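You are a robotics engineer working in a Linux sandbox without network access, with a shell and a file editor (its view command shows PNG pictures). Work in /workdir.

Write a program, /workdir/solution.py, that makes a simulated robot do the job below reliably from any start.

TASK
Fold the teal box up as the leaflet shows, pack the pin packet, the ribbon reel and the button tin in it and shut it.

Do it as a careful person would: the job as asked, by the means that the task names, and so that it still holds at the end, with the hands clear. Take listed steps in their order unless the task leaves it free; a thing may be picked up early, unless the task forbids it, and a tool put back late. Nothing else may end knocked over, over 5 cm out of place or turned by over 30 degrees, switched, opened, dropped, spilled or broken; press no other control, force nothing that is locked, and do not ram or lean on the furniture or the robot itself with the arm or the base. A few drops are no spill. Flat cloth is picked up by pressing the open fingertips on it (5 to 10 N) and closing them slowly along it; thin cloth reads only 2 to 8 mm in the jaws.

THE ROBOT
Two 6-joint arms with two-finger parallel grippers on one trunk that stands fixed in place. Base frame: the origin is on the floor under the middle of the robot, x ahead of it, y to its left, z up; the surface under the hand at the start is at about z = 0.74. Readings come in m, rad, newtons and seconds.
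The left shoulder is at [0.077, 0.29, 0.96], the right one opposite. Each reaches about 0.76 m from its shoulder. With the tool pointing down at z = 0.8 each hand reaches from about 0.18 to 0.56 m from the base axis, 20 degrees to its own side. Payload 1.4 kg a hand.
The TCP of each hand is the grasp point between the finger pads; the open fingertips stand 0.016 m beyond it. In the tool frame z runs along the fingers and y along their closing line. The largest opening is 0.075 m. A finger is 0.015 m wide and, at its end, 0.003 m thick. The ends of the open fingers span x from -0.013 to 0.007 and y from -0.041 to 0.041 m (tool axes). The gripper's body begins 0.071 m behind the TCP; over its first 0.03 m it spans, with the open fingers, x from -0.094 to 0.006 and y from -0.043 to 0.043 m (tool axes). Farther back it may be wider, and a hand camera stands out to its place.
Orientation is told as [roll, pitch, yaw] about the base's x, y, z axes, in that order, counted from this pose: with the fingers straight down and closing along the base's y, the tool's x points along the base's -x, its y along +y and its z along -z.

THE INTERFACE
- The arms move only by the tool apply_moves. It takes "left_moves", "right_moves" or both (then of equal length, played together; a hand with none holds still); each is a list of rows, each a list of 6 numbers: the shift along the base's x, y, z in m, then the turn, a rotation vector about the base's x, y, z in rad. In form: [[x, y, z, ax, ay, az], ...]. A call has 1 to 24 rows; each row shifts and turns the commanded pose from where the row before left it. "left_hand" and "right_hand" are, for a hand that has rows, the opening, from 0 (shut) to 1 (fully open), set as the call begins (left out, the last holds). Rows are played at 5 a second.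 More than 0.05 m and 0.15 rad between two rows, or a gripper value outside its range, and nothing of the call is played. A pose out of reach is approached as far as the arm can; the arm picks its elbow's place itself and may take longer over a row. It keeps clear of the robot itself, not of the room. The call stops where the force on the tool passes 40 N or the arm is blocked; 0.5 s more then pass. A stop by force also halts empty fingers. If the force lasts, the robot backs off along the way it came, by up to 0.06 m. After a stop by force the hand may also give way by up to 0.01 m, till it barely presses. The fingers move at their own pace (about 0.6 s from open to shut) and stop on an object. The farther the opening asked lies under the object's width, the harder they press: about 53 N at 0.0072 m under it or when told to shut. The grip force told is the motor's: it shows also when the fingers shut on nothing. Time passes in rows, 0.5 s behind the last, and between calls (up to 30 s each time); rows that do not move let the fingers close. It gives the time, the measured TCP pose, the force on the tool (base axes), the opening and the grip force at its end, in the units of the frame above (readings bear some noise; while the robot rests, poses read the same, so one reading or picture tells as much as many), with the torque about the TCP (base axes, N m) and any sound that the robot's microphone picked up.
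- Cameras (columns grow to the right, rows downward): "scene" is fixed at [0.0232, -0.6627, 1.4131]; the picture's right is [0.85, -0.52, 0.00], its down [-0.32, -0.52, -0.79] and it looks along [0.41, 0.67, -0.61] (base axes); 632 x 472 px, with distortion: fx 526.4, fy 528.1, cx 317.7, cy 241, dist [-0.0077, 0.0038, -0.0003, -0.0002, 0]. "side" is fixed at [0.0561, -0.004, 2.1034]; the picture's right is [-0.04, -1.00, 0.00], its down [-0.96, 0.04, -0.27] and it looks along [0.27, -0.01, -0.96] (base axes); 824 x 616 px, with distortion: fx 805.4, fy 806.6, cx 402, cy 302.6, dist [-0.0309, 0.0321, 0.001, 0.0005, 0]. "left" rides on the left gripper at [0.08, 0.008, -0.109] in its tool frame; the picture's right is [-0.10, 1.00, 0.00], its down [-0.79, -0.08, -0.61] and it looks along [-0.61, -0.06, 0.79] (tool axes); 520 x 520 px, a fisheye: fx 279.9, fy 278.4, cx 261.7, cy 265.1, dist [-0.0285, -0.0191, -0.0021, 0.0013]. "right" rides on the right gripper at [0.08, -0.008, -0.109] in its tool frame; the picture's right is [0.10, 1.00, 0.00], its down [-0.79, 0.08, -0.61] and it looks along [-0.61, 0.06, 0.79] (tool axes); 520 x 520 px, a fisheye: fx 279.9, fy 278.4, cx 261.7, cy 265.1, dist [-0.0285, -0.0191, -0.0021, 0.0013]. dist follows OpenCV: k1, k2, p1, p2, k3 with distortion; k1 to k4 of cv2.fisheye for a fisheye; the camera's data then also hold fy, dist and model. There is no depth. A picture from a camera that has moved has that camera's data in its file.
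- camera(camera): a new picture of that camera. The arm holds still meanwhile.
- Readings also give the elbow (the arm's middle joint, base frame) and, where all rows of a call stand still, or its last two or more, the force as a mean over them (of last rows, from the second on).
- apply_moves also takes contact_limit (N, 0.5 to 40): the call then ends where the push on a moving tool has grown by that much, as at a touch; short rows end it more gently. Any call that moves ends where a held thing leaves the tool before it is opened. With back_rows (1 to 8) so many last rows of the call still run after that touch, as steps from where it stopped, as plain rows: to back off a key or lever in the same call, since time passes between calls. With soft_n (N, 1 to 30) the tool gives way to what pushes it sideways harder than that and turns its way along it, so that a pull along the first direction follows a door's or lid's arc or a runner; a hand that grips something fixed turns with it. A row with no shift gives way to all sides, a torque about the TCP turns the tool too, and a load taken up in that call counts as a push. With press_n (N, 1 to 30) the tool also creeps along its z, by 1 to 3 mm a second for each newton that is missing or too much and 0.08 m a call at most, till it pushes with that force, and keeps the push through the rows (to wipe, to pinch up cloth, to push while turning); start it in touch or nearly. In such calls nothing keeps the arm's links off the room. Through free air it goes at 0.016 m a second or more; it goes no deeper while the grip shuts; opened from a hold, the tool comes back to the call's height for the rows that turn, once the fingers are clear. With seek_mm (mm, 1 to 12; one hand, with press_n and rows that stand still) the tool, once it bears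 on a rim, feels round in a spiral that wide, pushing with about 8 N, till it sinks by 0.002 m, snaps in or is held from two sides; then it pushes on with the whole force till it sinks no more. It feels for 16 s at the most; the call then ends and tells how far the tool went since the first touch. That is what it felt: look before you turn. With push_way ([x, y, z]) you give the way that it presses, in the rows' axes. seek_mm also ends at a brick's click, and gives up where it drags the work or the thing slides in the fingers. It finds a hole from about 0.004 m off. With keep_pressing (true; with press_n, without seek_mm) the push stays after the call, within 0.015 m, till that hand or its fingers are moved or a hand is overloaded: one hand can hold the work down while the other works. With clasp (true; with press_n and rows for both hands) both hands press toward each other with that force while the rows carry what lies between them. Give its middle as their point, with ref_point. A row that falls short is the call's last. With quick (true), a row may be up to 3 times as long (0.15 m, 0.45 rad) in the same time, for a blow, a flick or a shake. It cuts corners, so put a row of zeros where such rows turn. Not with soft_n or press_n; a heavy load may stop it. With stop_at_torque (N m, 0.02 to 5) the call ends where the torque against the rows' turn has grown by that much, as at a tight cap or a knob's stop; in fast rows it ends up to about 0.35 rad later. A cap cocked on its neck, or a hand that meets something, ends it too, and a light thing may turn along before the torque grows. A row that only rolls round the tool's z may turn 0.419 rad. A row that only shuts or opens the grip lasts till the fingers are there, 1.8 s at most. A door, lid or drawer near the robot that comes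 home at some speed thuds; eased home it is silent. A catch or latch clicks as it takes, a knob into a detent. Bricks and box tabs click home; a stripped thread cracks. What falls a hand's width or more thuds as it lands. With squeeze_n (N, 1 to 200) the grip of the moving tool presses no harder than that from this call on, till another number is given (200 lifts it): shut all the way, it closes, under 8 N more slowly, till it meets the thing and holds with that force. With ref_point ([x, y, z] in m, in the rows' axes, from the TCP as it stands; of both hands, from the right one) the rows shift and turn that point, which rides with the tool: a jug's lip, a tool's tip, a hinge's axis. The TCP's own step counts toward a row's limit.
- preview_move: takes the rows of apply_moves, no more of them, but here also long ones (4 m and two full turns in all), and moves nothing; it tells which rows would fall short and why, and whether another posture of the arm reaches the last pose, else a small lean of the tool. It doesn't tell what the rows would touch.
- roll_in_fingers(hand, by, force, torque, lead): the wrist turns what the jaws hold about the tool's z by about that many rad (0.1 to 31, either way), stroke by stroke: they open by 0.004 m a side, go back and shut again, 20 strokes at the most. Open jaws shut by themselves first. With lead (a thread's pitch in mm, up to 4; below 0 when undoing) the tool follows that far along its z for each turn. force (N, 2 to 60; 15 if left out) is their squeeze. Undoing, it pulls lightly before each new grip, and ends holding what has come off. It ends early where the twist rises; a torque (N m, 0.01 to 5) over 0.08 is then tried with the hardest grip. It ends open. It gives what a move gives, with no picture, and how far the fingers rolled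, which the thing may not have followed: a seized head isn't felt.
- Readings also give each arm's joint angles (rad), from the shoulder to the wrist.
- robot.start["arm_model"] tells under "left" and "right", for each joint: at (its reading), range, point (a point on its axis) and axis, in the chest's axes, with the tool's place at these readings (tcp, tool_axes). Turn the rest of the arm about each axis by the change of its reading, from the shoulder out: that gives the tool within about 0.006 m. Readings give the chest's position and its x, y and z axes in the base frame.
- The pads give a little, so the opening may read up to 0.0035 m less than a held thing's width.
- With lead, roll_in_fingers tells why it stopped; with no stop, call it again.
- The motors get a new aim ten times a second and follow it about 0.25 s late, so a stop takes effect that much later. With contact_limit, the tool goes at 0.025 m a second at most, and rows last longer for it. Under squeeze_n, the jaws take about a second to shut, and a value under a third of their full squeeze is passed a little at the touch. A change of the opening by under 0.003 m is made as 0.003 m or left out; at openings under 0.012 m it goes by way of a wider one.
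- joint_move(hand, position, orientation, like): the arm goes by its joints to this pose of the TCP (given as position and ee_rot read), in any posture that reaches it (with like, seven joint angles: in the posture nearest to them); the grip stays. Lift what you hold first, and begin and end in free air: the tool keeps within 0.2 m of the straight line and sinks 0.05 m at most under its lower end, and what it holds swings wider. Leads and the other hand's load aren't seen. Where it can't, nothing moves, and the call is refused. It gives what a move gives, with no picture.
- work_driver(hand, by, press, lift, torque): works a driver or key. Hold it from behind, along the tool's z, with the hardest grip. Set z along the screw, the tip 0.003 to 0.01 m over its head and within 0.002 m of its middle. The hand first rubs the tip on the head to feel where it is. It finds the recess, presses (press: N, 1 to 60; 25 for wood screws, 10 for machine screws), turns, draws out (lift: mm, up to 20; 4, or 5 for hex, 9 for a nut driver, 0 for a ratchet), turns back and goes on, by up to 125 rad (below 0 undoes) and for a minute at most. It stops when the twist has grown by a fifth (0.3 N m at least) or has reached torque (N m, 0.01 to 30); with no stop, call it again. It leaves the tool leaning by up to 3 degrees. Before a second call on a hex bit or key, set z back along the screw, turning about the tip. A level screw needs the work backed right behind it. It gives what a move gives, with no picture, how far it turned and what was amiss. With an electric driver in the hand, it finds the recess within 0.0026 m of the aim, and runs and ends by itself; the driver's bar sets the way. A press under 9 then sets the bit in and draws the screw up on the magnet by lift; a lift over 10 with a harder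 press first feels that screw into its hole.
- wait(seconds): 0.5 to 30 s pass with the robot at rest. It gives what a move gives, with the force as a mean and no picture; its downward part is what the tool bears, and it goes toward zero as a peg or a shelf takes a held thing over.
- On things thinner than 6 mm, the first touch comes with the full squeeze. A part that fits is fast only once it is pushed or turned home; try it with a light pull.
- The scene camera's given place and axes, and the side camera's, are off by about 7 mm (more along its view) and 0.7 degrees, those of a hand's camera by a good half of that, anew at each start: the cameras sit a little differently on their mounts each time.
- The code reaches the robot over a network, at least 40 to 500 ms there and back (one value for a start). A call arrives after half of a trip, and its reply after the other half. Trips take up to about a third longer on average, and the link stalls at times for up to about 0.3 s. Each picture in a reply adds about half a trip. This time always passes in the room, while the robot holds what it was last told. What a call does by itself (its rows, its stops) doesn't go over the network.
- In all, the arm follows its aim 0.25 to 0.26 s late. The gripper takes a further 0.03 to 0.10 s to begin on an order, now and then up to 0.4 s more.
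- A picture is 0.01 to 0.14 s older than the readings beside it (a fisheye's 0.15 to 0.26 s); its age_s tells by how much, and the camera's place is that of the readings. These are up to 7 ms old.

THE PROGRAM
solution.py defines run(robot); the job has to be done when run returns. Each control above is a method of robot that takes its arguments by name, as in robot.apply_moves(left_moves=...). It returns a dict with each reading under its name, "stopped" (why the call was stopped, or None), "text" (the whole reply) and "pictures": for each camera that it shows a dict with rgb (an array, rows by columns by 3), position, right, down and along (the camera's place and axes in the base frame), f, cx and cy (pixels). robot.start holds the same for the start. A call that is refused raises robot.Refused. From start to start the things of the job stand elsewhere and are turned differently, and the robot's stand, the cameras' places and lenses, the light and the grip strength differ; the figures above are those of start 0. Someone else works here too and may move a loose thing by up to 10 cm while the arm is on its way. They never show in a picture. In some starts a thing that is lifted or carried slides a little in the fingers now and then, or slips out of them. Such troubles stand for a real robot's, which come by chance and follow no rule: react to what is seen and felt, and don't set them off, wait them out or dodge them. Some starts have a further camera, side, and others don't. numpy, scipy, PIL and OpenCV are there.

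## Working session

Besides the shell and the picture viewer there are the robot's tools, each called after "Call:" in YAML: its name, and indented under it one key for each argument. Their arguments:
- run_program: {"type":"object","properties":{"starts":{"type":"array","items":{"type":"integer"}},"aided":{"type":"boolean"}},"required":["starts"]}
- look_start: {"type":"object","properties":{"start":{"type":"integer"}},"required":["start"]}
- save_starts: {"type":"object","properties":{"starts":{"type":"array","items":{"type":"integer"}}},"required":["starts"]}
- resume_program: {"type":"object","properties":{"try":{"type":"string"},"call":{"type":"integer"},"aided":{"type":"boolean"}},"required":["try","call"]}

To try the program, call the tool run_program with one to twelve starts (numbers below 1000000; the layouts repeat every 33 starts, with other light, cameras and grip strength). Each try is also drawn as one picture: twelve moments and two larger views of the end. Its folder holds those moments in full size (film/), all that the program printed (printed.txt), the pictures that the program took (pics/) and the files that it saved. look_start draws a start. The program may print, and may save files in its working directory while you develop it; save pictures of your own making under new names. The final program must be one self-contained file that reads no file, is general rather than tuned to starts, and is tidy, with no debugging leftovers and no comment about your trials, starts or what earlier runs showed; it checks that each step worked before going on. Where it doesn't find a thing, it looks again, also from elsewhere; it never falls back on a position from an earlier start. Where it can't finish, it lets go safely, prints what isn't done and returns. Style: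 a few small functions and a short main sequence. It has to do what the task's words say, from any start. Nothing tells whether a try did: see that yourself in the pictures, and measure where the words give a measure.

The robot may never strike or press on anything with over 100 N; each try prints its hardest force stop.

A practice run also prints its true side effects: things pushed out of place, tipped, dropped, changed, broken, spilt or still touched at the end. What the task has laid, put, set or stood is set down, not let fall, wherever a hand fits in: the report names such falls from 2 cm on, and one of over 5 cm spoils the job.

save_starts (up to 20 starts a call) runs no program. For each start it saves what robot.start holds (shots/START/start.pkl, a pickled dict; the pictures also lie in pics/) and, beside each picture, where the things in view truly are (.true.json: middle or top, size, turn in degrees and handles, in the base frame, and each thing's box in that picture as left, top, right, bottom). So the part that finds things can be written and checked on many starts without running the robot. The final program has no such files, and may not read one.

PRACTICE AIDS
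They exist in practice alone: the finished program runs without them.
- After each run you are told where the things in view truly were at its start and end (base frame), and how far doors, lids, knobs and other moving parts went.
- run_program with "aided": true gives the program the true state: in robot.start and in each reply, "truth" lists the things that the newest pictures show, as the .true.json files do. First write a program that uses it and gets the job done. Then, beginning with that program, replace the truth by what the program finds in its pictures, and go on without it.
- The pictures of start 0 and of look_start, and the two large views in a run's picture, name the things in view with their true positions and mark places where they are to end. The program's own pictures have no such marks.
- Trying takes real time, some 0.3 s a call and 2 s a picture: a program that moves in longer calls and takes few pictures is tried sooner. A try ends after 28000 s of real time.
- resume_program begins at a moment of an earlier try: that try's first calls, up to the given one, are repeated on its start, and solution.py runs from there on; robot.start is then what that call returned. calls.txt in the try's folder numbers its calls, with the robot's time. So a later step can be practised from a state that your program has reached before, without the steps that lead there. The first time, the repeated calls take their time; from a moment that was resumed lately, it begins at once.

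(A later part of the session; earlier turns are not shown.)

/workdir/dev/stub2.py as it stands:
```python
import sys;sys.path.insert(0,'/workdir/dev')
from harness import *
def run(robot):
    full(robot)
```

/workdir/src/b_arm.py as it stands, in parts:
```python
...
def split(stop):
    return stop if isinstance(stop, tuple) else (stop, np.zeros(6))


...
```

View /workdir/view/o.png

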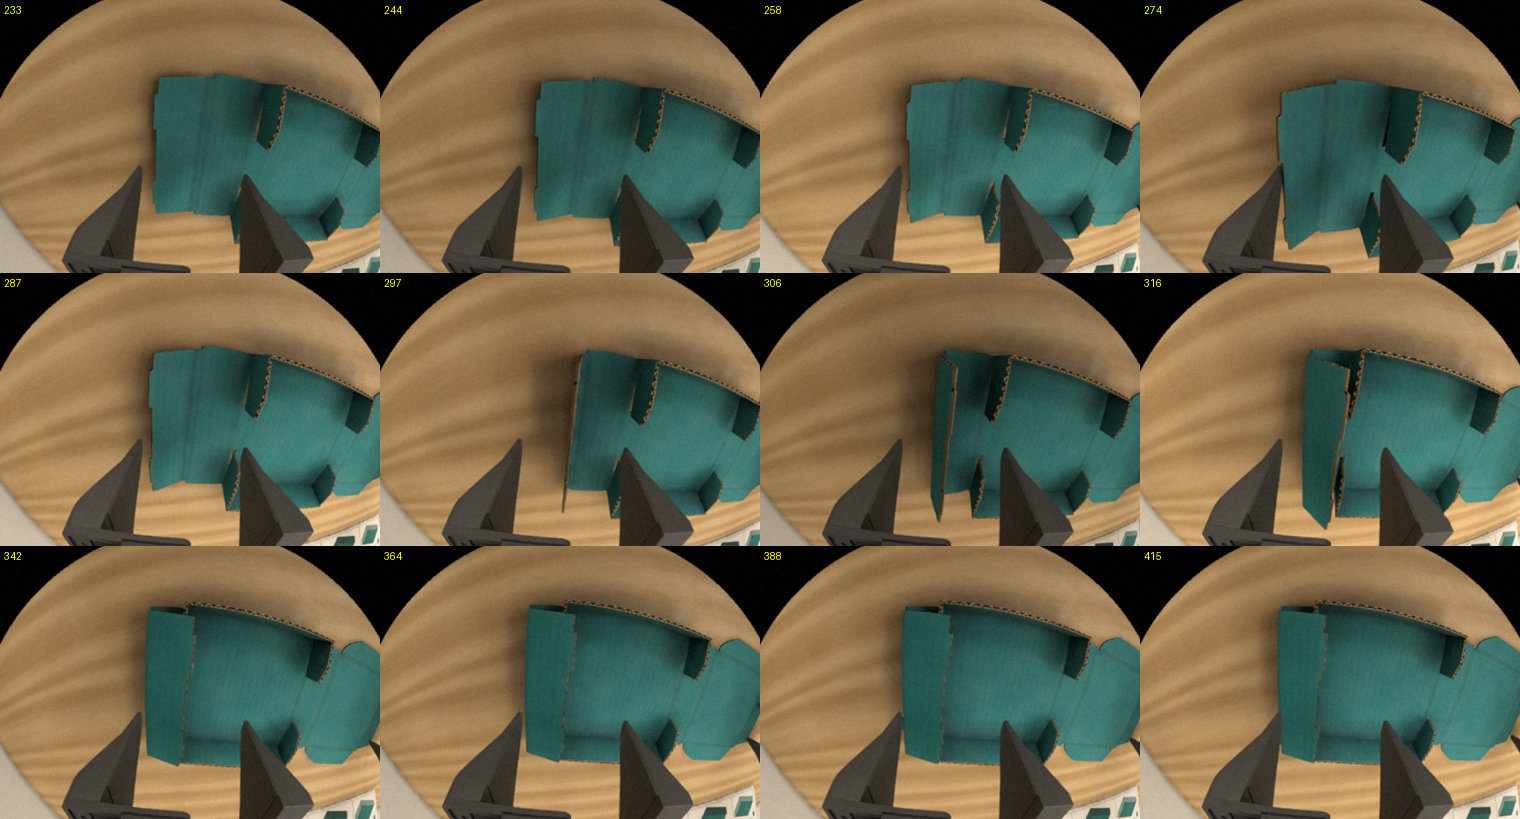

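```bash
cd /workdir && cat > dev/fs.py <<'E'
"front wall summary: fs.py RUN..."
import sys,re,glob
for run in sys.argv[1:]:
  for d in sorted(glob.glob(f'/workdir/runs/{run}_start*')):
    out=[];on=False;last=None;prev=None
    for l in open(d+'/log.txt',errors='ignore'):
        if l.startswith('mark fold_ears'): on=True
        if l.startswith('mark fold_front'): break
        if not on: continue
        m=re.match(r'\s+m(\d+) (\w+) r .*?\] g(\d+) f\[.*?\] (\[.*?\]|-)(.*)',l)
        if m:
            a=dict(re.findall(r' (F|Rim|In)(-?\d+)',m[5]));t=f"{a.get('F',0)}/{a.get('Rim',0)}/{a.get('In',0)}"
            if m[2] in('lift_edge','erect_rim','lift_front','roll_front','press_home'): last=m[2]
            if m[2]=='erect_rim': peak=t
            prev=t
        if l.startswith('L') and last:
            out.append(last[0]+last.split('_')[1][0]+(f'({peak})' if last=='erect_rim' else '')+prev);last=None
        if 'TROUBLE' in l: out.append('!'+l.split()[-1])
        if 'click' in l: out.append('*')
    print(d.split('start')[1],*out)
E
python3 dev/fs.py 084 087 090
```

```text
101 le0/2/16 le0/2/25 le0/3/30 !edge er(0/89/51)0/49/38 lf19/49/32 lf30/49/32 * rf89/80/98
106 le0/0/15 le0/0/27 le0/3/31 er(0/72/58)0/39/36 lf13/50/31 lf21/50/31 lf34/50/31 rf52/50/57 rf89/79/100 * ph89/86/93
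108 le0/3/7 le0/3/14 le0/4/20 le0/5/25 er(0/75/47)0/42/32 lf12/49/29 lf21/50/29 rf53/56/32 rf64/54/50 !reach !moved !moved lf53/50/47 rf53/24/62
111 le0/0/15 le0/0/25 le0/2/33 er(0/78/51)0/43/37 lf15/48/32 lf24/48/32 lf38/49/32 rf89/78/100 * ph89/85/94
114 le0/0/9 le0/2/20 le0/3/28 !edge er(0/75/52)0/42/36 lf15/47/32 lf29/48/32 rf90/75/104 * ph89/83/96
115 le0/0/13 le0/0/23 le0/3/27 !edge er(0/82/48)0/46/36 lf16/48/32 lf32/48/32 rf89/79/100 * ph89/84/95
118
120 le0/0/16 le0/0/26 le0/0/32 er(0/80/54)0/45/39 lf17/48/33 lf39/48/33 rf90/78/101 * ph89/84/95
124 le0/0/16 le0/0/26 le0/3/31 !edge er(0/91/52)0/54/39 lf19/55/33 lf29/55/33 * rf89/82/97
126 le0/0/16 le0/0/27 le0/0/31 !edge er(0/68/56)0/38/40 lf15/47/34 lf30/47/34 rf90/77/102 * ph89/85/94
129 le0/2/15 le0/2/26 le0/4/33 er(0/91/47)0/50/37 lf18/51/32 lf28/51/32 lf39/51/32 rf52/51/62 rf89/79/100 * ph89/88/91
99 le0/0/16 le0/2/26 le0/2/32 er(0/65/70)0/34/38 lf13/49/30 lf21/49/30 lf39/49/30 rf89/80/99 * ph89/85/94
133 le0/0/17 le0/0/28 !edge er(0/83/49)0/46/37 lf18/47/34 lf38/47/34 rf90/77/102 * ph89/87/92
137 le0/2/13 le0/3/22 le0/4/28 er(0/83/45)0/47/34 lf15/50/32 lf28/50/32 lf42/50/32 * rf89/80/99
139 le0/0/16 le0/0/26 le0/0/31 le0/0/35 er(0/84/48)0/47/38 lf17/48/34 lf25/48/34 lf37/48/34 rf52/48/61 rf90/78/101 * ph89/85/94
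140 le0/0/16 le0/0/28 le0/2/33 !edge er(0/86/52)0/46/38 lf16/47/33 lf25/47/33 lf39/47/33 * rf89/80/99
141 le0/3/12 le0/3/18 le0/4/22 le0/6/24 !edge er(0/87/42)0/49/33 lf16/49/31 lf35/49/31 * rf89/80/98
142 le0/0/14 le0/0/25 le0/2/29 !edge er(0/77/54)0/43/38 lf17/47/33 lf38/47/33 rf90/76/103 * ph89/86/93
143 le0/0/14 le0/2/26 !edge !edge lf3/61/36 lf20/61/33 lf27/62/33 !something rf51/58/33 rf52/62/47 rf89/73/99 ph52/57/57 ph52/58/57 ph52/56/57 !catch * rf89/84/96
145 le0/0/15 le0/0/24 le0/3/31 er(0/72/56)0/40/37 lf17/46/37 lf31/46/37 lf39/46/37 rf52/47/61 rf90/77/101 * ph89/84/95
146 le0/0/15 le0/0/25 le0/2/31 !edge er(0/86/55)0/52/39 lf18/52/33 lf29/52/33 lf38/52/33 rf52/52/61 * rf89/81/98
147 le0/2/14 le0/3/24 le0/4/30 !edge er(0/88/48)0/49/37 !one lf18/49/34 lf31/49/34 lf42/49/34 rf52/49/61 rf53/48/63 rf90/78/101 * ph89/84/95
151 le0/0/16 le0/0/27 le0/0/35 er(0/78/52)0/43/38 lf16/48/32 lf26/48/32 lf40/48/32 rf52/48/62 rf90/78/100 * ph89/84/95
157 le0/0/17 le0/0/26 le0/3/32 er(0/72/55)0/40/37 lf14/48/31 lf24/48/31 lf40/48/31 * rf89/81/98
150 le0/0/15 le0/0/26 le0/3/30 er(0/71/55)0/39/35 lf12/50/28 lf22/50/28 lf36/50/28 * rf89/80/98
154 le0/0/16 le0/2/27 le0/2/36 er(0/82/52)0/49/39 lf18/50/34 lf30/50/34 lf40/50/34 * rf89/82/97
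168 le0/0/15 le0/2/25 !edge er(0/88/52)0/49/39 lf16/49/35 lf25/49/35 lf39/49/35 rf52/49/61 rf52/49/64 rf53/49/64 rf90/78/101 * ph89/86/93
169 le0/3/14 le0/3/25 le0/4/28 er(0/87/45)0/49/34 lf17/49/32 lf40/50/32 * rf89/80/99
171 le0/0/16 le0/0/25 le0/3/30 le0/3/34 er(0/81/54)0/44/38 lf16/47/31 lf23/47/31 lf42/48/31 !something rf52/48/44 rf53/48/61 rf90/78/101 * ph89/85/94
182 le0/3/14 le0/4/25 le0/6/30 er(0/91/46)0/55/34 lf21/55/34 lf43/56/34 rf52/56/48 * rf89/82/97
185 le0/0/16 le0/0/29 !edge er(0/87/50)0/53/38 lf20/53/30 lf41/53/30 * rf89/82/97
188 le0/0/16 le0/0/26 le0/2/30 !edge er(0/58/62)0/33/40 lf12/50/31 lf23/50/31 lf34/50/31 * rf89/81/98
189 le0/0/13 le0/2/25 !edge er(0/88/48)0/50/37 lf17/50/33 lf37/50/33 rf89/80/99 * ph89/88/92
191 le0/0/15 le0/2/26 le0/2/32 !edge er(0/86/49)0/53/38 lf20/53/31 lf41/53/31 * rf89/82/97
```

```bash
cd /workdir && cp dev/stub2.py solution.py && grep -a -A60 'rf\|^mark fold_ears' /dev/null; grep -a 'roll_front\|insist\|^L\|TROUB' runs/084_start108/log.txt | awk '/roll_front/{c++} c>0' | sed -E 's/ (LS|LF|LB|RS|RF|RB|LW|RW|B|Lid|Fl)-?[0-9]+//g; s/\[ *[0-9]{3}\. -[0-9]+\. +-?[0-9]+\.\]//' | tail -42 | cut -c1-130
```

```text
  m340 roll_front r tip[  2. -97.  20.] off[  2. -24.   0.] g30 f[ 1. -5. -1.]  F89 Rim74 In75
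  m341 roll_front r tip[  2. -77.  21.] off[  2. -11.  -1.] g75 f[ 3. -4. -1.]  F85 Rim56 In51
  m342 roll_front r tip[  1. -69.  92.] off[ 1. -4. -3.] g75 f[ 1. -0. -1.]  F64 Rim54 In50
L343 t700 r s0.28  d[-1.8 30.2 -1.2] F89 Rim80 In98 | In98/50 F89/64 Rim80/54/6/86/6
L348 t714 r s0.50  d[4.2 8.5 2.4] F72 Rim14 In17 |/19/79
L358 t752 r s0.76  d[-8.  -0.1 -1.2] F66 Rim41 In49 | F66/53 Rim41/54/19/86
L364 t766 r s0.71  d[-6.7 -1.2 -1. ] F65 Rim41 In49 | Rim41/54 F65/53/19/86
L371 t784 l s0.84  d[-5.1 -4.8 -1.9] F12 Rim50 In59 |/2/0 In59/49/18 Rim50/54
L377 t800 r s0.23  d[-5.1 -5.8 -1.9] F12 Rim50 In59 | Rim50/56 In59/50 F12/53/86/-0/0
L381 t808 r s0.49  d[-6.1 -6.8 -1.9] F12 Rim50 In59 |/-0/0/13
L384 t820 r s0.26  d[-6.1 -5.8 -1.9] F12 Rim50 In59 |/-0/0/13 In59/50 Rim50/56
  TROUBLE a move was cut short: out of reach
L389 t829 r s0.59  d[-6.4 -3.7  5.6] F12 Rim50 In59 |/-0/0/0/13 In59/50
L397 t851 l s0.69  d[-4.2 -7.8 -0.4] F12 Rim50 In59 |/1/0/0/16 In59/50 Rim50/56
L402 t861 r s0.28  d[-4.2 -8.8 -0.4] F12 Rim50 In59 | Rim50/57 In59/51 F12/54/-0/0/0
L406 t867 r s0.57  d[-2.8  8.9  0.7] F12 Rim50 In59 |/0/0/6/80
  TROUBLE the box has moved
L409 t889 r s0.33  d[-2.8  8.9  0.7] F12 Rim50 In59 | In59/51 Rim50/56 F12/53/90/0/0/80
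L413 t895 r s0.75  d[-4.  8.  1.] F12 Rim50 In59 |/0/0/6/90/80
  TROUBLE the box has moved
L416 t910 r s0.58  d[-3.3  1.1 -0.7] F59 Rim41 In48 | Rim41/56 F59/53/90/0/0/80
L425 t934 r s0.68  d[-4.5  0.2 -1. ] F54 Rim41 In48 | Rim41/50/91/0/0
L429 t955 r s0.77  d[-3.9 -0.1 -1. ] F55 Rim41 In48 | Rim41/50/91/0/0
  m430 roll_front r tip[  0. -74.  56.] off[ 0. -1.  2.] g75 f[ 1. -0.  1.]  F53 Rim50 In47
  m431 roll_front r tip[ -2. -73.  25.] off[-2. -0.  0.] g75 f[-0. -1.  0.]  F53 Rim50 In47
  m432 insist r tip[ -3. -57.  25.] off[-3.  1. -4.] g75 f[ 2. -2. -0.]  F65 Rim50 In47
  m433 insist r tip[ -3. -49.  27.] off[-3.  1. -5.] g75 f[ 2. -1. -1.]  F76 Rim50 In47
  m434 insist r tip[ -3. -42.  31.] off[-3.  1. -2.] g75 f[ 2. -2.  0.]  F85 Rim48 In47
  m435 insist r tip[ -3. -39.  31.] off[-3. -0. -2.] g75 f[ 1. -3.  0.]  F88 Rim48 In46
  m436 insist r tip[ -2. -48.  70.] off[-2.  1.  8.] g75 f[-2. -3.  1.]  F88 Rim48 In46
  m437 insist r tip[  3. -54.  61.] off[3. 1. 2.] g63 f[-1. -2.  1.]  F58 Rim48 In46
  m438 insist r tip[  1. -55.  52.] off[ 1.  3. -2.] g50 f[ 0. -4.  0.]  F44 Rim60 In56
  m439 insist r tip[  2. -54.  56.] off[ 2.  5. 13.] g39 f[-0. -5.  4.]  F46 Rim47 In80
  m440 insist r tip[  2. -58.  49.] off[2. 1. 9.] g38 f[-1. -5.  8.]  F55 Rim29 In96
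  m441 insist r tip[  2. -61.  39.] off[ 2. -1.  5.] g38 f[-0. -8.  8.]  F64 Rim7 In112
  m442 insist r tip[  2. -63.  33.] off[ 2. -1.  5.] g38 f[ -2. -10.  13.]  F66 Rim4 In115
  m443 insist r tip[  1. -70.  22.] off[ 1. -5. -1.] g40 f[-2. -8. 12.]  F67 Rim16 In103
  m444 roll_front r tip[  3. -70.  20.] off[3. 3. 1.] g40 f[-4. -4.  5.]  F69 Rim14 In104
  m445 roll_front r tip[  2. -71.  22.] off[2. 2. 2.] g40 f[-4. -2.  1.]  F69 Rim14 In104
  m446 roll_front r tip[ -1. -63.  22.] off[-1.  3. -0.] g75 f[ 1. -1. -0.]  F55 Rim24 In62
  m447 roll_front r tip[  0. -62.  94.] off[ 0.  4. -1.] g75 f[ 1. -1. -0.]  F53 Rim24 In62
L448 t988 r s0.77  d[-4.7  0.1 -1.9] F48 Rim52 In62 | Rim52/24 F48/53/93/99/0/0/81
```

Call:
run_program:
  starts: [229,227,237,238,239,240,241,242]
  aided: true

```text
start 229: the program ran to its end; ended at 1171 s after 582 calls; force stops 0; side effects: none; picture: runs/092_start229/film.png
truly, at the start (base frame, m): teal box middle [0.437, -0.122, 0.741], turned -164.0 degrees; pin packet middle [0.421, 0.139, 0.756], turned 124.0 degrees; teal box inside top [0.438, -0.124, 0.743], turned -164.0 degrees; ribbon reel middle [0.483, 0.182, 0.756], turned -59.0 degrees; button tin middle [0.552, 0.214, 0.756], turned 113.0 degrees; goods tray middle [0.485, 0.178, 0.745], turned 121.0 degrees; teal box inner wall middle [0.397, 0.02, 0.741], turned to 0.0 degrees (shut 90.0, open 0.0); teal box right front ear middle [0.311, -0.054, 0.741], turned to -0.0 degrees (shut 90.0, open 0.0); teal box wall top middle [0.404, -0.004, 0.741], turned to -0.0 degrees (shut 90.0, open 0.0); teal box right side middle [0.338, -0.15, 0.741], turned to 0.0 degrees (shut 90.0, open 0.0); teal box front wall middle [0.411, -0.028, 0.741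], turned to -0.0 degrees (shut 90.0, open 0.0); teal box left front ear middle [0.509, 0.002, 0.741], turned to -0.0 degrees (shut 90.0, open 0.0); teal box right back ear middle [0.365, -0.244, 0.741], turned to 0.0 degrees (shut 90.0, open 0.0); yellow t-shirt middle [0.541, 0.407, 0.772], its own corners (two of the hem, then the upper outer ends) [[0.537, 0.486, 0.741], [0.545, 0.414, 0.741], [0.443, 0.358, 0.741], [0.618, 0.462, 0.741]], the middle of its top edge [0.518, 0.323, 0.745], 20% lying open; teal box back wall middle [0.464, -0.217, 0.741], turned to -0.0 degrees (shut 90.0, open 0.0); teal box left side middle [0.537, -0.094, 0.741], turned to 0.0 degrees (shut 90.0, open 0.0)
truly, at the end (base frame, m): teal box middle [0.407, -0.172, 0.741], turned -179.0 degrees; pin packet middle [0.372, -0.178, 0.753], turned 91.0 degrees; teal box inside top [0.407, -0.174, 0.743], turned -179.0 degrees; ribbon reel middle [0.438, -0.212, 0.753], turned 144.0 degrees; button tin middle [0.437, -0.147, 0.753], turned -47.0 degrees; teal box right back ear middle [0.351, -0.246, 0.763], turned to 89.6 degrees (shut 90.0, open 0.0); teal box back wall middle [0.408, -0.25, 0.763], turned to 87.3 degrees (shut 90.0, open 0.0); teal box right lid wing middle [0.33, -0.178, 0.765], turned to 90.9 degrees (shut 90.0, open 0.0); teal box right side middle [0.325, -0.173, 0.763], turned to 89.7 degrees (shut 90.0, open 0.0); teal box lid middle [0.407, -0.179, 0.781], turned to 95.4 degrees (shut 90.0, open 0.0); teal box left back ear middle [0.465, -0.244, 0.763], turned to 89.6 degrees (shut 90.0, open 0.0); yellow t-shirt middle [0.541, 0.407, 0.772], its own corners (two of the hem, then the upper outer ends) [[0.537, 0.486, 0.741], [0.545, 0.414, 0.741], [0.443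, 0.358, 0.741], [0.618, 0.462, 0.741]], the middle of its top edge [0.518, 0.323, 0.745], 20% lying open; teal box left lid wing middle [0.484, -0.176, 0.765], turned to 89.7 degrees (shut 90.0, open 0.0); teal box left side middle [0.488, -0.171, 0.763], turned to 89.7 degrees (shut 90.0, open 0.0); teal box wall top middle [0.406, -0.098, 0.785], turned to 81.9 degrees (shut 90.0, open 0.0); teal box lid flap middle [0.406, -0.107, 0.761], turned to 84.2 degrees (shut 90.0, open 0.0)
truly, parts that move: teal box inner wall turns from 90 (shut) to 0 (open) degrees: 0 at the start, 0 to 108.5 on the way, 97 at the end; teal box right front ear turns from 90 (shut) to 0 (open) degrees: -0 at the start, -2.6 to 150.6 on the way, 89.5 at the end; teal box wall top turns from 90 (shut) to 0 (open) degrees: -0 at the start, -0 to 99.3 on the way, 81.9 at the end; teal box right side turns from 90 (shut) to 0 (open) degrees: 0 at the start, 0 to 135.6 on the way, 89.7 at the end; teal box front wall turns from 90 (shut) to 0 (open) degrees: -0 at the start, -0.1 to 91.1 on the way, 89.4 at the end; teal box left front ear turns from 90 (shut) to 0 (open) degrees: -0 at the start, -11.5 to 156.2 on the way, 89.5 at the end; teal box right back ear turns from 90 (shut) to 0 (open) degrees: 0 at the start, -2.6 to 141.3 on the way, 89.6 at the end; teal box back wall turns from 90 (shut) to 0 (open) degrees: -0 at the start, -3 to 90.6 on the way, 87.3 at the end
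t1171 F91 Rim81 In99 B87 Lid96 Fl84 LS90 LF92 LB92 LW91 RS90 RF90 RB86 RW92

start 227: the program ran to its end; ended at 1676 s after 873 calls; force stops 2, the hardest at 40 N; side effects: none; picture: runs/092_start227/film.png
truly, at the start (base frame, m): teal box middle [0.435, -0.153, 0.741], turned -122.0 degrees; pin packet middle [0.353, 0.131, 0.756], turned 101.0 degrees; teal box inside top [0.437, -0.154, 0.743], turned -122.0 degrees; ribbon reel middle [0.427, 0.147, 0.756], turned -82.0 degrees; button tin middle [0.503, 0.149, 0.756], turned 90.0 degrees; teal box right side middle [0.381, -0.241, 0.741], turned to 0.0 degrees (shut 90.0, open 0.0); goods tray middle [0.428, 0.142, 0.745], turned 98.0 degrees; teal box right front ear middle [0.296, -0.188, 0.741], turned to -0.0 degrees (shut 90.0, open 0.0); teal box right back ear middle [0.464, -0.292, 0.741], turned to 0.0 degrees (shut 90.0, open 0.0); teal box front wall middle [0.351, -0.102, 0.741], turned to -0.0 degrees (shut 90.0, open 0.0); teal box wall top middle [0.33, -0.089, 0.741], turned to -0.0 degrees (shut 90.0, open 0.0); teal box back wall middle [0.519, -0.205, 0.741], turned to -0.0 degrees (shut 90.0, open 0.0); teal box inner wall middle [0.309, -0.076, 0.741], turned to 0.0 degrees (shut 90.0, open 0.0); teal box left side middle [0.489, -0.066, 0.741], turned to 0.0 degrees (shut 90.0, open 0.0); teal box left front ear middle [0.404, -0.013, 0.741], turned to -0.0 degrees (shut 90.0, open 0.0); teal box right lid wing middle [0.551, -0.335, 0.741], turned to 0.0 degrees (shut 90.0, open 0.0)
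truly, at the end (base frame, m): teal box middle [0.422, -0.159, 0.741], turned -176.0 degrees; pin packet middle [0.387, -0.165, 0.753], turned 95.0 degrees; teal box inside top [0.422, -0.16, 0.743], turned -176.0 degrees; ribbon reel middle [0.456, -0.193, 0.753], turned 134.0 degrees; button tin middle [0.449, -0.125, 0.753], turned -59.0 degrees; teal box right back ear middle [0.37, -0.236, 0.763], turned to 89.3 degrees (shut 90.0, open 0.0); teal box back wall middle [0.428, -0.236, 0.763], turned to 87.3 degrees (shut 90.0, open 0.0); teal box right lid wing middle [0.347, -0.169, 0.765], turned to 94.8 degrees (shut 90.0, open 0.0); teal box right side middle [0.341, -0.165, 0.763], turned to 89.7 degrees (shut 90.0, open 0.0); teal box lid middle [0.422, -0.166, 0.781], turned to 95.4 degrees (shut 90.0, open 0.0); teal box left back ear middle [0.485, -0.228, 0.763], turned to 89.4 degrees (shut 90.0, open 0.0); teal box right front ear middle [0.362, -0.09, 0.763], turned to 89.5 degrees (shut 90.0, open 0.0); teal box left lid wing middle [0.499, -0.158, 0.765], turned to 90.3 degrees (shut 90.0, open 0.0); teal box left side middle [0.503, -0.152, 0.763], turned to 89.7 degrees (shut 90.0, open 0.0); teal box wall top middle [0.416, -0.085, 0.785], turned to 81.4 degrees (shut 90.0, open 0.0); teal box lid flap middle [0.417, -0.094, 0.761], turned to 84.2 degrees (shut 90.0, open 0.0)
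truly, parts that move: teal box right side turns from 90 (shut) to 0 (open) degrees: 0 at the start, 0 to 141 on the way, 89.7 at the end; teal box right front ear turns from 90 (shut) to 0 (open) degrees: -0 at the start, -10 to 152.4 on the way, 89.5 at the end; teal box right back ear turns from 90 (shut) to 0 (open) degrees: 0 at the start, -10.3 to 145.6 on the way, 89.3 at the end; teal box front wall turns from 90 (shut) to 0 (open) degrees: -0 at the start, -0.1 to 91.1 on the way, 89.4 at the end; teal box wall top turns from 90 (shut) to 0 (open) degrees: -0 at the start, -0 to 85.4 on the way, 81.4 at the end; teal box back wall turns from 90 (shut) to 0 (open) degrees: -0 at the start, -1.8 to 90.6 on the way, 87.3 at the end; teal box inner wall turns from 90 (shut) to 0 (open) degrees: 0 at the start, 0 to 114.4 on the way, 97.5 at the end; teal box left side turns from 90 (shut) to 0 (open) degrees: 0 at the start, 0 to 140.8 on the way, 89.7 at the end
t1676 F92 Rim80 In98 B87 Lid100 Fl87 LS90 LF90 LB92 LW94 RS90 RF91 RB87 RW97

start 237: the program ran to its end; ended at 1783 s after 738 calls; force stops 2, the hardest at 43 N; side effects: none; picture: runs/092_start237/film.png
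truly, at the start (base frame, m): teal box middle [0.363, -0.099, 0.741], turned -133.0 degrees; pin packet middle [0.464, 0.191, 0.756], turned -118.0 degrees; teal box inside top [0.365, -0.1, 0.743], turned -133.0 degrees; ribbon reel middle [0.397, 0.226, 0.756], turned 59.0 degrees; button tin middle [0.337, 0.273, 0.756], turned -129.0 degrees; goods tray middle [0.4, 0.23, 0.745], turned -121.0 degrees; teal box left front ear middle [0.36, 0.045, 0.741], turned to -0.0 degrees (shut 90.0, open 0.0); teal box right front ear middle [0.22, -0.106, 0.741], turned to -0.0 degrees (shut 90.0, open 0.0); teal box front wall middle [0.291, -0.032, 0.741], turned to -0.0 degrees (shut 90.0, open 0.0); teal box wall top middle [0.273, -0.015, 0.741], turned to -0.0 degrees (shut 90.0, open 0.0); teal box inner wall middle [0.255, 0.002, 0.741], turned to 0.0 degrees (shut 90.0, open 0.0); teal box right side middle [0.293, -0.175, 0.741], turned to 0.0 degrees (shut 90.0, open 0.0); teal box left side middle [0.434, -0.023, 0.741], turned to 0.0 degrees (shut 90.0, open 0.0); teal box right back ear middle [0.365, -0.241, 0.741], turned to 0.0 degrees (shut 90.0, open 0.0); teal box back wall middle [0.435, -0.166, 0.741], turned to -0.0 degrees (shut 90.0, open 0.0); teal box left back ear middle [0.505, -0.09, 0.741], turned to 0.0 degrees (shut 90.0, open 0.0)
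truly, at the end (base frame, m): teal box middle [0.394, -0.172, 0.741], turned 179.0 degrees; pin packet middle [0.354, -0.177, 0.753], turned 90.0 degrees; teal box inside top [0.394, -0.174, 0.743], turned 179.0 degrees; ribbon reel middle [0.421, -0.211, 0.753], turned -103.0 degrees; button tin middle [0.423, -0.148, 0.753], turned 65.0 degrees; teal box right back ear middle [0.335, -0.244, 0.763], turned to 89.3 degrees (shut 90.0, open 0.0); teal box back wall middle [0.392, -0.25, 0.763], turned to 87.3 degrees (shut 90.0, open 0.0); goods tray middle [0.4, 0.23, 0.745], turned -121.0 degrees; teal box right lid wing middle [0.318, -0.176, 0.765], turned to 95.3 degrees (shut 90.0, open 0.0); teal box right side middle [0.312, -0.17, 0.763], turned to 89.7 degrees (shut 90.0, open 0.0); teal box left back ear middle [0.449, -0.247, 0.763], turned to 89.3 degrees (shut 90.0, open 0.0); teal box lid middle [0.394, -0.179, 0.781], turned to 95.4 degrees (shut 90.0, open 0.0); yellow t-shirt middle [0.541, 0.457, 0.772], its own corners (two of the hem, then the upper outer ends) [[0.537, 0.536, 0.741], [0.545, 0.464, 0.741], [0.443, 0.408, 0.741], [0.618, 0.512, 0.741]], the middle of its top edge [0.518, 0.373, 0.745], 20% lying open; teal box left lid wing middle [0.471, -0.179, 0.765], turned to 89.8 degrees (shut 90.0, open 0.0); teal box right front ear middle [0.341, -0.098, 0.763], turned to 89.5 degrees (shut 90.0, open 0.0); teal box left side middle [0.475, -0.174, 0.763], turned to 89.7 degrees (shut 90.0, open 0.0)
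truly, parts that move: teal box left front ear turns from 90 (shut) to 0 (open) degrees: -0 at the start, -34.6 to 156.3 on the way, 89.5 at the end; teal box right front ear turns from 90 (shut) to 0 (open) degrees: -0 at the start, -14.1 to 149.9 on the way, 89.5 at the end; teal box front wall turns from 90 (shut) to 0 (open) degrees: -0 at the start, -0.1 to 90.8 on the way, 89.3 at the end; teal box wall top turns from 90 (shut) to 0 (open) degrees: -0 at the start, -0 to 108.9 on the way, 83.5 at the end; teal box inner wall turns from 90 (shut) to 0 (open) degrees: 0 at the start, 0 to 110.1 on the way, 95.5 at the end; teal box right side turns from 90 (shut) to 0 (open) degrees: 0 at the start, 0 to 141.1 on the way, 89.7 at the end; teal box left side turns from 90 (shut) to 0 (open) degrees: 0 at the start, 0 to 148.1 on the way, 89.7 at the end; teal box right back ear turns from 90 (shut) to 0 (open) degrees: 0 at the start, -14.1 to 142.1 on the way, 89.3 at the end
t1783 F90 Rim81 In98 B88 Lid96 Fl84 LS92 LF93 LB92 LW92 RS90 RF90 RB87 RW98

start 238: the program ran to its end; ended at 1294 s after 600 calls; force stops 0; side effects: none; picture: runs/092_start238/film.png
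truly, at the start (base frame, m): teal box middle [0.491, -0.204, 0.741], turned -110.0 degrees; pin packet middle [0.49, 0.178, 0.756], turned 88.0 degrees; teal box inside top [0.492, -0.205, 0.743], turned -110.0 degrees; ribbon reel middle [0.565, 0.177, 0.756], turned -95.0 degrees; button tin middle [0.64, 0.161, 0.756], turned 77.0 degrees; teal box inner wall middle [0.352, -0.153, 0.741], turned to 0.0 degrees (shut 90.0, open 0.0); teal box wall top middle [0.375, -0.161, 0.741], turned to -0.0 degrees (shut 90.0, open 0.0); teal box front wall middle [0.399, -0.17, 0.741], turned to -0.0 degrees (shut 90.0, open 0.0); teal box right front ear middle [0.361, -0.266, 0.741], turned to -0.0 degrees (shut 90.0, open 0.0); teal box left front ear middle [0.433, -0.073, 0.741], turned to -0.0 degrees (shut 90.0, open 0.0); teal box right side middle [0.455, -0.301, 0.741], turned to 0.0 degrees (shut 90.0, open 0.0); teal box left side middle [0.527, -0.107, 0.741], turned to 0.0 degrees (shut 90.0, open 0.0); teal box back wall middle [0.583, -0.238, 0.741], turned to -0.0 degrees (shut 90.0, open 0.0); teal box right back ear middle [0.547, -0.334, 0.741], turned to 0.0 degrees (shut 90.0, open 0.0); teal box left back ear middle [0.618, -0.141, 0.741], turned to 0.0 degrees (shut 90.0, open 0.0); teal box lid middle [0.67, -0.27, 0.741], turned to 0.0 degrees (shut 90.0, open 0.0)
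truly, at the end (base frame, m): teal box middle [0.404, -0.18, 0.741], turned 178.0 degrees; pin packet middle [0.368, -0.187, 0.753], turned 89.0 degrees; teal box inside top [0.404, -0.182, 0.743], turned 178.0 degrees; ribbon reel middle [0.432, -0.222, 0.753], turned 134.0 degrees; button tin middle [0.434, -0.159, 0.753], turned -27.0 degrees; teal box right back ear middle [0.344, -0.252, 0.763], turned to 89.3 degrees (shut 90.0, open 0.0); teal box back wall middle [0.401, -0.258, 0.763], turned to 87.3 degrees (shut 90.0, open 0.0); teal box right lid wing middle [0.328, -0.183, 0.765], turned to 94.8 degrees (shut 90.0, open 0.0); teal box right side middle [0.322, -0.178, 0.763], turned to 89.7 degrees (shut 90.0, open 0.0); teal box left back ear middle [0.458, -0.256, 0.763], turned to 89.3 degrees (shut 90.0, open 0.0); teal box lid middle [0.403, -0.187, 0.781], turned to 95.4 degrees (shut 90.0, open 0.0); teal box left lid wing middle [0.48, -0.188, 0.765], turned to 89.7 degrees (shut 90.0, open 0.0); teal box right front ear middle [0.351, -0.105, 0.763], turned to 89.5 degrees (shut 90.0, open 0.0); teal box left side middle [0.485, -0.183, 0.763], turned to 89.7 degrees (shut 90.0, open 0.0); teal box wall top middle [0.406, -0.107, 0.785], turned to 82.4 degrees (shut 90.0, open 0.0); teal box lid flap middle [0.406, -0.115, 0.761], turned to 84.2 degrees (shut 90.0, open 0.0)
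truly, parts that move: teal box inner wall turns from 90 (shut) to 0 (open) degrees: 0 at the start, 0 to 114.2 on the way, 96.5 at the end; teal box wall top turns from 90 (shut) to 0 (open) degrees: -0 at the start, -0 to 85.8 on the way, 82.4 at the end; teal box front wall turns from 90 (shut) to 0 (open) degrees: -0 at the start, -0 to 91 on the way, 89.4 at the end; teal box right front ear turns from 90 (shut) to 0 (open) degrees: -0 at the start, -11.1 to 152.8 on the way, 89.5 at the end; teal box left front ear turns from 90 (shut) to 0 (open) degrees: -0 at the start, -14.3 to 155.8 on the way, 89.5 at the end; teal box right side turns from 90 (shut) to 0 (open) degrees: 0 at the start, 0 to 141.5 on the way, 89.7 at the end; teal box left side turns from 90 (shut) to 0 (open) degrees: 0 at the start, 0 to 141.2 on the way, 89.7 at the end; teal box back wall turns from 90 (shut) to 0 (open) degrees: -0 at the start, -0.9 to 90.6 on the way, 87.3 at the end
t1294 F91 Rim80 In99 B86 Lid96 Fl84 LS90 LF93 LB93 LW92 RS90 RF91 RB89 RW96

start 239: the program ran to its end; ended at 1326 s after 618 calls; force stops 0; side effects: none; picture: runs/092_start239/film.png
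truly, at the start (base frame, m): teal box middle [0.409, -0.145, 0.741], turned -89.0 degrees; pin packet middle [0.428, 0.155, 0.756], turned 138.0 degrees; teal box inside top [0.41, -0.145, 0.743], turned -89.0 degrees; ribbon reel middle [0.477, 0.212, 0.756], turned -45.0 degrees; button tin middle [0.538, 0.259, 0.756], turned 127.0 degrees; teal box left front ear middle [0.307, -0.043, 0.741], turned to -0.0 degrees (shut 90.0, open 0.0); teal box inner wall middle [0.261, -0.147, 0.741], turned to 0.0 degrees (shut 90.0, open 0.0); teal box wall top middle [0.286, -0.146, 0.741], turned to -0.0 degrees (shut 90.0, open 0.0); teal box front wall middle [0.31, -0.146, 0.741], turned to -0.0 degrees (shut 90.0, open 0.0); teal box left side middle [0.408, -0.042, 0.741], turned to 0.0 degrees (shut 90.0, open 0.0); teal box right front ear middle [0.31, -0.249, 0.741], turned to -0.0 degrees (shut 90.0, open 0.0); teal box left back ear middle [0.505, -0.041, 0.741], turned to 0.0 degrees (shut 90.0, open 0.0); teal box right side middle [0.41, -0.248, 0.741], turned to 0.0 degrees (shut 90.0, open 0.0); teal box back wall middle [0.507, -0.144, 0.741], turned to -0.0 degrees (shut 90.0, open 0.0); yellow t-shirt middle [0.541, 0.457, 0.772], its own corners (two of the hem, then the upper outer ends) [[0.537, 0.536, 0.741], [0.545, 0.464, 0.741], [0.443, 0.408, 0.741], [0.618, 0.512, 0.741]], the middle of its top edge [0.518, 0.373, 0.745], 20% lying open; teal box right back ear middle [0.507, -0.247, 0.741], turned to 0.0 degrees (shut 90.0, open 0.0)
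truly, at the end (base frame, m): teal box middle [0.391, -0.18, 0.741], turned 176.0 degrees; pin packet middle [0.355, -0.182, 0.753], turned 86.0 degrees; teal box inside top [0.391, -0.182, 0.743], turned 176.0 degrees; ribbon reel middle [0.416, -0.218, 0.753], turned 159.0 degrees; button tin middle [0.423, -0.154, 0.753], turned -40.0 degrees; teal box right back ear middle [0.329, -0.249, 0.763], turned to 89.3 degrees (shut 90.0, open 0.0); teal box back wall middle [0.386, -0.257, 0.763], turned to 87.3 degrees (shut 90.0, open 0.0); teal box right lid wing middle [0.316, -0.18, 0.765], turned to 99.0 degrees (shut 90.0, open 0.0); teal box right side middle [0.309, -0.174, 0.763], turned to 89.7 degrees (shut 90.0, open 0.0); teal box left back ear middle [0.443, -0.257, 0.763], turned to 89.3 degrees (shut 90.0, open 0.0); yellow t-shirt middle [0.541, 0.457, 0.772], its own corners (two of the hem, then the upper outer ends) [[0.537, 0.536, 0.741], [0.545, 0.464, 0.741], [0.443, 0.408, 0.741], [0.618, 0.512, 0.741]], the middle of its top edge [0.518, 0.373, 0.745], 20% lying open; teal box lid middle [0.39, -0.187, 0.781], turned to 95.4 degrees (shut 90.0, open 0.0); goods tray middle [0.481, 0.208, 0.745], turned 135.0 degrees; teal box left lid wing middle [0.467, -0.19, 0.765], turned to 90.2 degrees (shut 90.0, open 0.0); teal box right front ear middle [0.341, -0.103, 0.763], turned to 89.5 degrees (shut 90.0, open 0.0); teal box left side middle [0.472, -0.185, 0.763], turned to 89.7 degrees (shut 90.0, open 0.0)
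truly, parts that move: teal box left front ear turns from 90 (shut) to 0 (open) degrees: -0 at the start, -7.5 to 155.6 on the way, 89.5 at the end; teal box inner wall turns from 90 (shut) to 0 (open) degrees: 0 at the start, 0 to 110.6 on the way, 90.9 at the end; teal box wall top turns from 90 (shut) to 0 (open) degrees: -0 at the start, -0.1 to 92.2 on the way, 88.1 at the end; teal box front wall turns from 90 (shut) to 0 (open) degrees: -0 at the start, -0 to 91.6 on the way, 89.3 at the end; teal box left side turns from 90 (shut) to 0 (open) degrees: 0 at the start, 0 to 138 on the way, 89.7 at the end; teal box right front ear turns from 90 (shut) to 0 (open) degrees: -0 at the start, -5.7 to 149.4 on the way, 89.5 at the end; teal box left back ear turns from 90 (shut) to 0 (open) degrees: 0 at the start, -7.5 to 156.5 on the way, 89.3 at the end; teal box right side turns from 90 (shut) to 0 (open) degrees: 0 at the start, 0 to 137.1 on the way, 89.7 at the end
t1326 F88 Rim80 In98 B90 Lid88 Fl84 LS90 LF93 LB92 LW92 RS89 RF90 RB89 RW101

start 240: the program ran to its end; ended at 1671 s after 757 calls; force stops 1, the hardest at 40 N; side effects: none; picture: runs/092_start240/film.png
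truly, at the start (base frame, m): teal box middle [0.437, -0.236, 0.741], turned -101.0 degrees; pin packet middle [0.522, 0.022, 0.756], turned -91.0 degrees; teal box inside top [0.439, -0.237, 0.743], turned -101.0 degrees; ribbon reel middle [0.447, 0.023, 0.756], turned 86.0 degrees; button tin middle [0.372, 0.038, 0.756], turned -102.0 degrees; teal box front wall middle [0.34, -0.218, 0.741], turned to -0.0 degrees (shut 90.0, open 0.0); teal box wall top middle [0.316, -0.214, 0.741], turned to -0.0 degrees (shut 90.0, open 0.0); teal box inner wall middle [0.292, -0.209, 0.741], turned to 0.0 degrees (shut 90.0, open 0.0); teal box right front ear middle [0.319, -0.319, 0.741], turned to -0.0 degrees (shut 90.0, open 0.0); teal box right side middle [0.418, -0.338, 0.741], turned to 0.0 degrees (shut 90.0, open 0.0); teal box left front ear middle [0.357, -0.117, 0.741], turned to -0.0 degrees (shut 90.0, open 0.0); teal box left side middle [0.456, -0.135, 0.741], turned to 0.0 degrees (shut 90.0, open 0.0); teal box back wall middle [0.533, -0.255, 0.741], turned to -0.0 degrees (shut 90.0, open 0.0); teal box right back ear middle [0.514, -0.356, 0.741], turned to 0.0 degrees (shut 90.0, open 0.0); teal box left back ear middle [0.552, -0.153, 0.741], turned to 0.0 degrees (shut 90.0, open 0.0); yellow t-shirt middle [0.591, 0.357, 0.772], its own corners (two of the hem, then the upper outer ends) [[0.587, 0.436, 0.741], [0.595, 0.364, 0.741], [0.493, 0.308, 0.741], [0.668, 0.412, 0.741]], the middle of its top edge [0.568, 0.273, 0.745], 20% lying open
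truly, at the end (base frame, m): teal box middle [0.393, -0.16, 0.741], turned 177.0 degrees; pin packet middle [0.358, -0.164, 0.753], turned -94.0 degrees; teal box inside top [0.393, -0.162, 0.743], turned 177.0 degrees; ribbon reel middle [0.417, -0.198, 0.753], turned 50.0 degrees; button tin middle [0.424, -0.138, 0.753], turned 58.0 degrees; teal box right back ear middle [0.332, -0.23, 0.763], turned to 89.3 degrees (shut 90.0, open 0.0); teal box back wall middle [0.389, -0.237, 0.763], turned to 87.3 degrees (shut 90.0, open 0.0); teal box left back ear middle [0.446, -0.237, 0.763], turned to 89.4 degrees (shut 90.0, open 0.0); teal box right lid wing middle [0.318, -0.161, 0.765], turned to 94.9 degrees (shut 90.0, open 0.0); teal box right side middle [0.312, -0.155, 0.763], turned to 89.7 degrees (shut 90.0, open 0.0); teal box lid middle [0.393, -0.167, 0.781], turned to 95.4 degrees (shut 90.0, open 0.0); teal box left lid wing middle [0.47, -0.169, 0.765], turned to 89.7 degrees (shut 90.0, open 0.0); teal box left side middle [0.475, -0.165, 0.763], turned to 89.7 degrees (shut 90.0, open 0.0); yellow t-shirt middle [0.591, 0.357, 0.772], its own corners (two of the hem, then the upper outer ends) [[0.587, 0.436, 0.741], [0.595, 0.364, 0.741], [0.493, 0.308, 0.741], [0.668, 0.412, 0.741]], the middle of its top edge [0.568, 0.273, 0.745], 20% lying open; teal box right front ear middle [0.343, -0.083, 0.763], turned to 89.5 degrees (shut 90.0, open 0.0); teal box wall top middle [0.398, -0.087, 0.785], turned to 80.5 degrees (shut 90.0, open 0.0)
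truly, parts that move: teal box front wall turns from 90 (shut) to 0 (open) degrees: -0 at the start, -0 to 90.9 on the way, 89.4 at the end; teal box wall top turns from 90 (shut) to 0 (open) degrees: -0 at the start, -0.1 to 88 on the way, 80.5 at the end; teal box inner wall turns from 90 (shut) to 0 (open) degrees: 0 at the start, -0.1 to 109.4 on the way, 98.4 at the end; teal box right front ear turns from 90 (shut) to 0 (open) degrees: -0 at the start, -2.6 to 154.2 on the way, 89.5 at the end; teal box right side turns from 90 (shut) to 0 (open) degrees: 0 at the start, 0 to 135.7 on the way, 89.7 at the end; teal box left front ear turns from 90 (shut) to 0 (open) degrees: -0 at the start, -23.7 to 156.6 on the way, 89.5 at the end; teal box left side turns from 90 (shut) to 0 (open) degrees: 0 at the start, 0 to 144.4 on the way, 89.7 at the end; teal box back wall turns from 90 (shut) to 0 (open) degrees: -0 at the start, -1.3 to 90.6 on the way, 87.3 at the end
t1671 F91 Rim80 In98 B88 Lid92 Fl87 LS91 LF95 LB91 LW91 RS90 RF93 RB86 RW97

start 241: the program ran to its end; ended at 1477 s after 618 calls; force stops 1, the hardest at 40 N; side effects: none; picture: runs/092_start241/film.png
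truly, at the start (base frame, m): teal box middle [0.398, -0.086, 0.741], turned -161.0 degrees; pin packet middle [0.637, 0.275, 0.756], turned -4.0 degrees; teal box inside top [0.399, -0.087, 0.743], turned -161.0 degrees; ribbon reel middle [0.633, 0.2, 0.756], turned 173.0 degrees; button tin middle [0.615, 0.125, 0.756], turned -15.0 degrees; teal box right front ear middle [0.268, -0.024, 0.741], turned to -0.0 degrees (shut 90.0, open 0.0); teal box right side middle [0.3, -0.119, 0.741], turned to 0.0 degrees (shut 90.0, open 0.0); teal box front wall middle [0.366, 0.008, 0.741], turned to -0.0 degrees (shut 90.0, open 0.0); teal box wall top middle [0.358, 0.031, 0.741], turned to -0.0 degrees (shut 90.0, open 0.0); teal box inner wall middle [0.35, 0.054, 0.741], turned to 0.0 degrees (shut 90.0, open 0.0); teal box right back ear middle [0.332, -0.211, 0.741], turned to 0.0 degrees (shut 90.0, open 0.0); teal box back wall middle [0.43, -0.179, 0.741], turned to -0.0 degrees (shut 90.0, open 0.0); teal box left front ear middle [0.463, 0.043, 0.741], turned to -0.0 degrees (shut 90.0, open 0.0); teal box left side middle [0.496, -0.052, 0.741], turned to 0.0 degrees (shut 90.0, open 0.0); teal box right lid wing middle [0.372, -0.299, 0.741], turned to 0.0 degrees (shut 90.0, open 0.0); teal box left back ear middle [0.527, -0.145, 0.741], turned to 0.0 degrees (shut 90.0, open 0.0)
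truly, at the end (base frame, m): teal box middle [0.395, -0.176, 0.741], turned 178.0 degrees; pin packet middle [0.36, -0.179, 0.753], turned -93.0 degrees; teal box inside top [0.395, -0.178, 0.743], turned 178.0 degrees; ribbon reel middle [0.423, -0.22, 0.753], turned 44.0 degrees; button tin middle [0.423, -0.151, 0.753], turned -140.0 degrees; teal box right back ear middle [0.335, -0.247, 0.763], turned to 89.3 degrees (shut 90.0, open 0.0); teal box back wall middle [0.392, -0.254, 0.763], turned to 87.3 degrees (shut 90.0, open 0.0); teal box right lid wing middle [0.32, -0.178, 0.765], turned to 95.4 degrees (shut 90.0, open 0.0); teal box right side middle [0.314, -0.173, 0.763], turned to 89.7 degrees (shut 90.0, open 0.0); teal box left back ear middle [0.45, -0.251, 0.763], turned to 89.3 degrees (shut 90.0, open 0.0); teal box lid middle [0.395, -0.183, 0.781], turned to 95.4 degrees (shut 90.0, open 0.0); teal box left lid wing middle [0.472, -0.184, 0.765], turned to 89.6 degrees (shut 90.0, open 0.0); teal box left side middle [0.477, -0.179, 0.763], turned to 89.7 degrees (shut 90.0, open 0.0); teal box wall top middle [0.398, -0.102, 0.785], turned to 82.4 degrees (shut 90.0, open 0.0); teal box lid flap middle [0.397, -0.111, 0.761], turned to 84.2 degrees (shut 90.0, open 0.0); teal box inner wall middle [0.398, -0.106, 0.764], turned to 96.6 degrees (shut 90.0, open 0.0)
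truly, parts that move: teal box right front ear turns from 90 (shut) to 0 (open) degrees: -0 at the start, -14.8 to 152.8 on the way, 89.5 at the end; teal box right side turns from 90 (shut) to 0 (open) degrees: 0 at the start, 0 to 143.3 on the way, 89.7 at the end; teal box front wall turns from 90 (shut) to 0 (open) degrees: -0 at the start, -0.1 to 90.7 on the way, 89.4 at the end; teal box wall top turns from 90 (shut) to 0 (open) degrees: -0 at the start, -0 to 88.2 on the way, 82.4 at the end; teal box inner wall turns from 90 (shut) to 0 (open) degrees: 0 at the start, 0 to 110.9 on the way, 96.6 at the end; teal box right back ear turns from 90 (shut) to 0 (open) degrees: 0 at the start, -15.2 to 147.3 on the way, 89.3 at the end; teal box back wall turns from 90 (shut) to 0 (open) degrees: -0 at the start, -1.6 to 90.6 on the way, 87.3 at the end; teal box left front ear turns from 90 (shut) to 0 (open) degrees: -0 at the start, -39.5 to 156.1 on the way, 89.5 at the end
t1477 F90 Rim80 In98 B87 Lid90 Fl84 LS92 LF92 LB93 LW92 RS89 RF92 RB88 RW97

start 242: the program ran to its end; ended at 1306 s after 646 calls; force stops 0; side effects: none; picture: runs/092_start242/film.png
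truly, at the start (base frame, m): teal box middle [0.444, -0.252, 0.741], turned 177.0 degrees; pin packet middle [0.525, 0.12, 0.756], turned -88.0 degrees; teal box inside top [0.444, -0.253, 0.743], turned 177.0 degrees; ribbon reel middle [0.449, 0.117, 0.756], turned 89.0 degrees; button tin middle [0.374, 0.127, 0.756], turned -99.0 degrees; teal box right front ear middle [0.347, -0.145, 0.741], turned to -0.0 degrees (shut 90.0, open 0.0); teal box right side middle [0.341, -0.246, 0.741], turned to 0.0 degrees (shut 90.0, open 0.0); teal box wall top middle [0.451, -0.129, 0.741], turned to -0.0 degrees (shut 90.0, open 0.0); teal box front wall middle [0.45, -0.154, 0.741], turned to -0.0 degrees (shut 90.0, open 0.0); teal box inner wall middle [0.453, -0.104, 0.741], turned to 0.0 degrees (shut 90.0, open 0.0); teal box right back ear middle [0.336, -0.343, 0.741], turned to 0.0 degrees (shut 90.0, open 0.0); teal box left front ear middle [0.553, -0.158, 0.741], turned to -0.0 degrees (shut 90.0, open 0.0); teal box back wall middle [0.438, -0.35, 0.741], turned to -0.0 degrees (shut 90.0, open 0.0); teal box left side middle [0.547, -0.258, 0.741], turned to 0.0 degrees (shut 90.0, open 0.0); goods tray middle [0.45, 0.122, 0.745], turned -91.0 degrees; teal box right lid wing middle [0.339, -0.44, 0.741], turned to 0.0 degrees (shut 90.0, open 0.0)
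truly, at the end (base frame, m): teal box middle [0.413, -0.153, 0.741], turned -177.0 degrees; pin packet middle [0.374, -0.163, 0.753], turned -87.0 degrees; ribbon reel middle [0.442, -0.185, 0.753], turned -51.0 degrees; button tin middle [0.442, -0.129, 0.753], turned -109.0 degrees; teal box right back ear middle [0.36, -0.23, 0.763], turned to 89.4 degrees (shut 90.0, open 0.0); teal box back wall middle [0.418, -0.231, 0.763], turned to 87.3 degrees (shut 90.0, open 0.0); teal box right lid wing middle [0.338, -0.163, 0.765], turned to 93.3 degrees (shut 90.0, open 0.0); teal box right side middle [0.332, -0.158, 0.763], turned to 89.7 degrees (shut 90.0, open 0.0); teal box left back ear middle [0.475, -0.224, 0.763], turned to 89.3 degrees (shut 90.0, open 0.0); teal box lid middle [0.414, -0.16, 0.781], turned to 95.4 degrees (shut 90.0, open 0.0); teal box left lid wing middle [0.49, -0.154, 0.765], turned to 90.2 degrees (shut 90.0, open 0.0); teal box right front ear middle [0.355, -0.083, 0.763], turned to 89.5 degrees (shut 90.0, open 0.0); teal box left side middle [0.495, -0.149, 0.763], turned to 89.7 degrees (shut 90.0, open 0.0); teal box wall top middle [0.409, -0.08, 0.785], turned to 81.0 degrees (shut 90.0, open 0.0); yellow t-shirt middle [0.591, 0.357, 0.772], its own corners (two of the hem, then the upper outer ends) [[0.587, 0.436, 0.741], [0.595, 0.364, 0.741], [0.493, 0.308, 0.741], [0.668, 0.412, 0.741]], the middle of its top edge [0.568, 0.273, 0.745], 20% lying open; teal box lid flap middle [0.41, -0.088, 0.761], turned to 84.2 degrees (shut 90.0, open 0.0)
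truly, parts that move: teal box right front ear turns from 90 (shut) to 0 (open) degrees: -0 at the start, -1.9 to 149.4 on the way, 89.5 at the end; teal box right side turns from 90 (shut) to 0 (open) degrees: 0 at the start, 0 to 135.3 on the way, 89.7 at the end; teal box wall top turns from 90 (shut) to 0 (open) degrees: -0 at the start, -0 to 89.2 on the way, 81 at the end; teal box front wall turns from 90 (shut) to 0 (open) degrees: -0 at the start, -0.1 to 90.8 on the way, 89.4 at the end; teal box inner wall turns from 90 (shut) to 0 (open) degrees: 0 at the start, 0 to 110.8 on the way, 97.9 at the end; teal box right back ear turns from 90 (shut) to 0 (open) degrees: 0 at the start, -1.9 to 148.3 on the way, 89.4 at the end; teal box left front ear turns from 90 (shut) to 0 (open) degrees: -0 at the start, -25 to 154.9 on the way, 89.5 at the end; teal box back wall turns from 90 (shut) to 0 (open) degrees: -0 at the start, -1.5 to 90.6 on the way, 87.3 at the end
t1306 F91 Rim80 In98 B87 Lid90 Fl84 LS91 LF90 LB92 LW90 RS90 RF90 RB88 RW94
```

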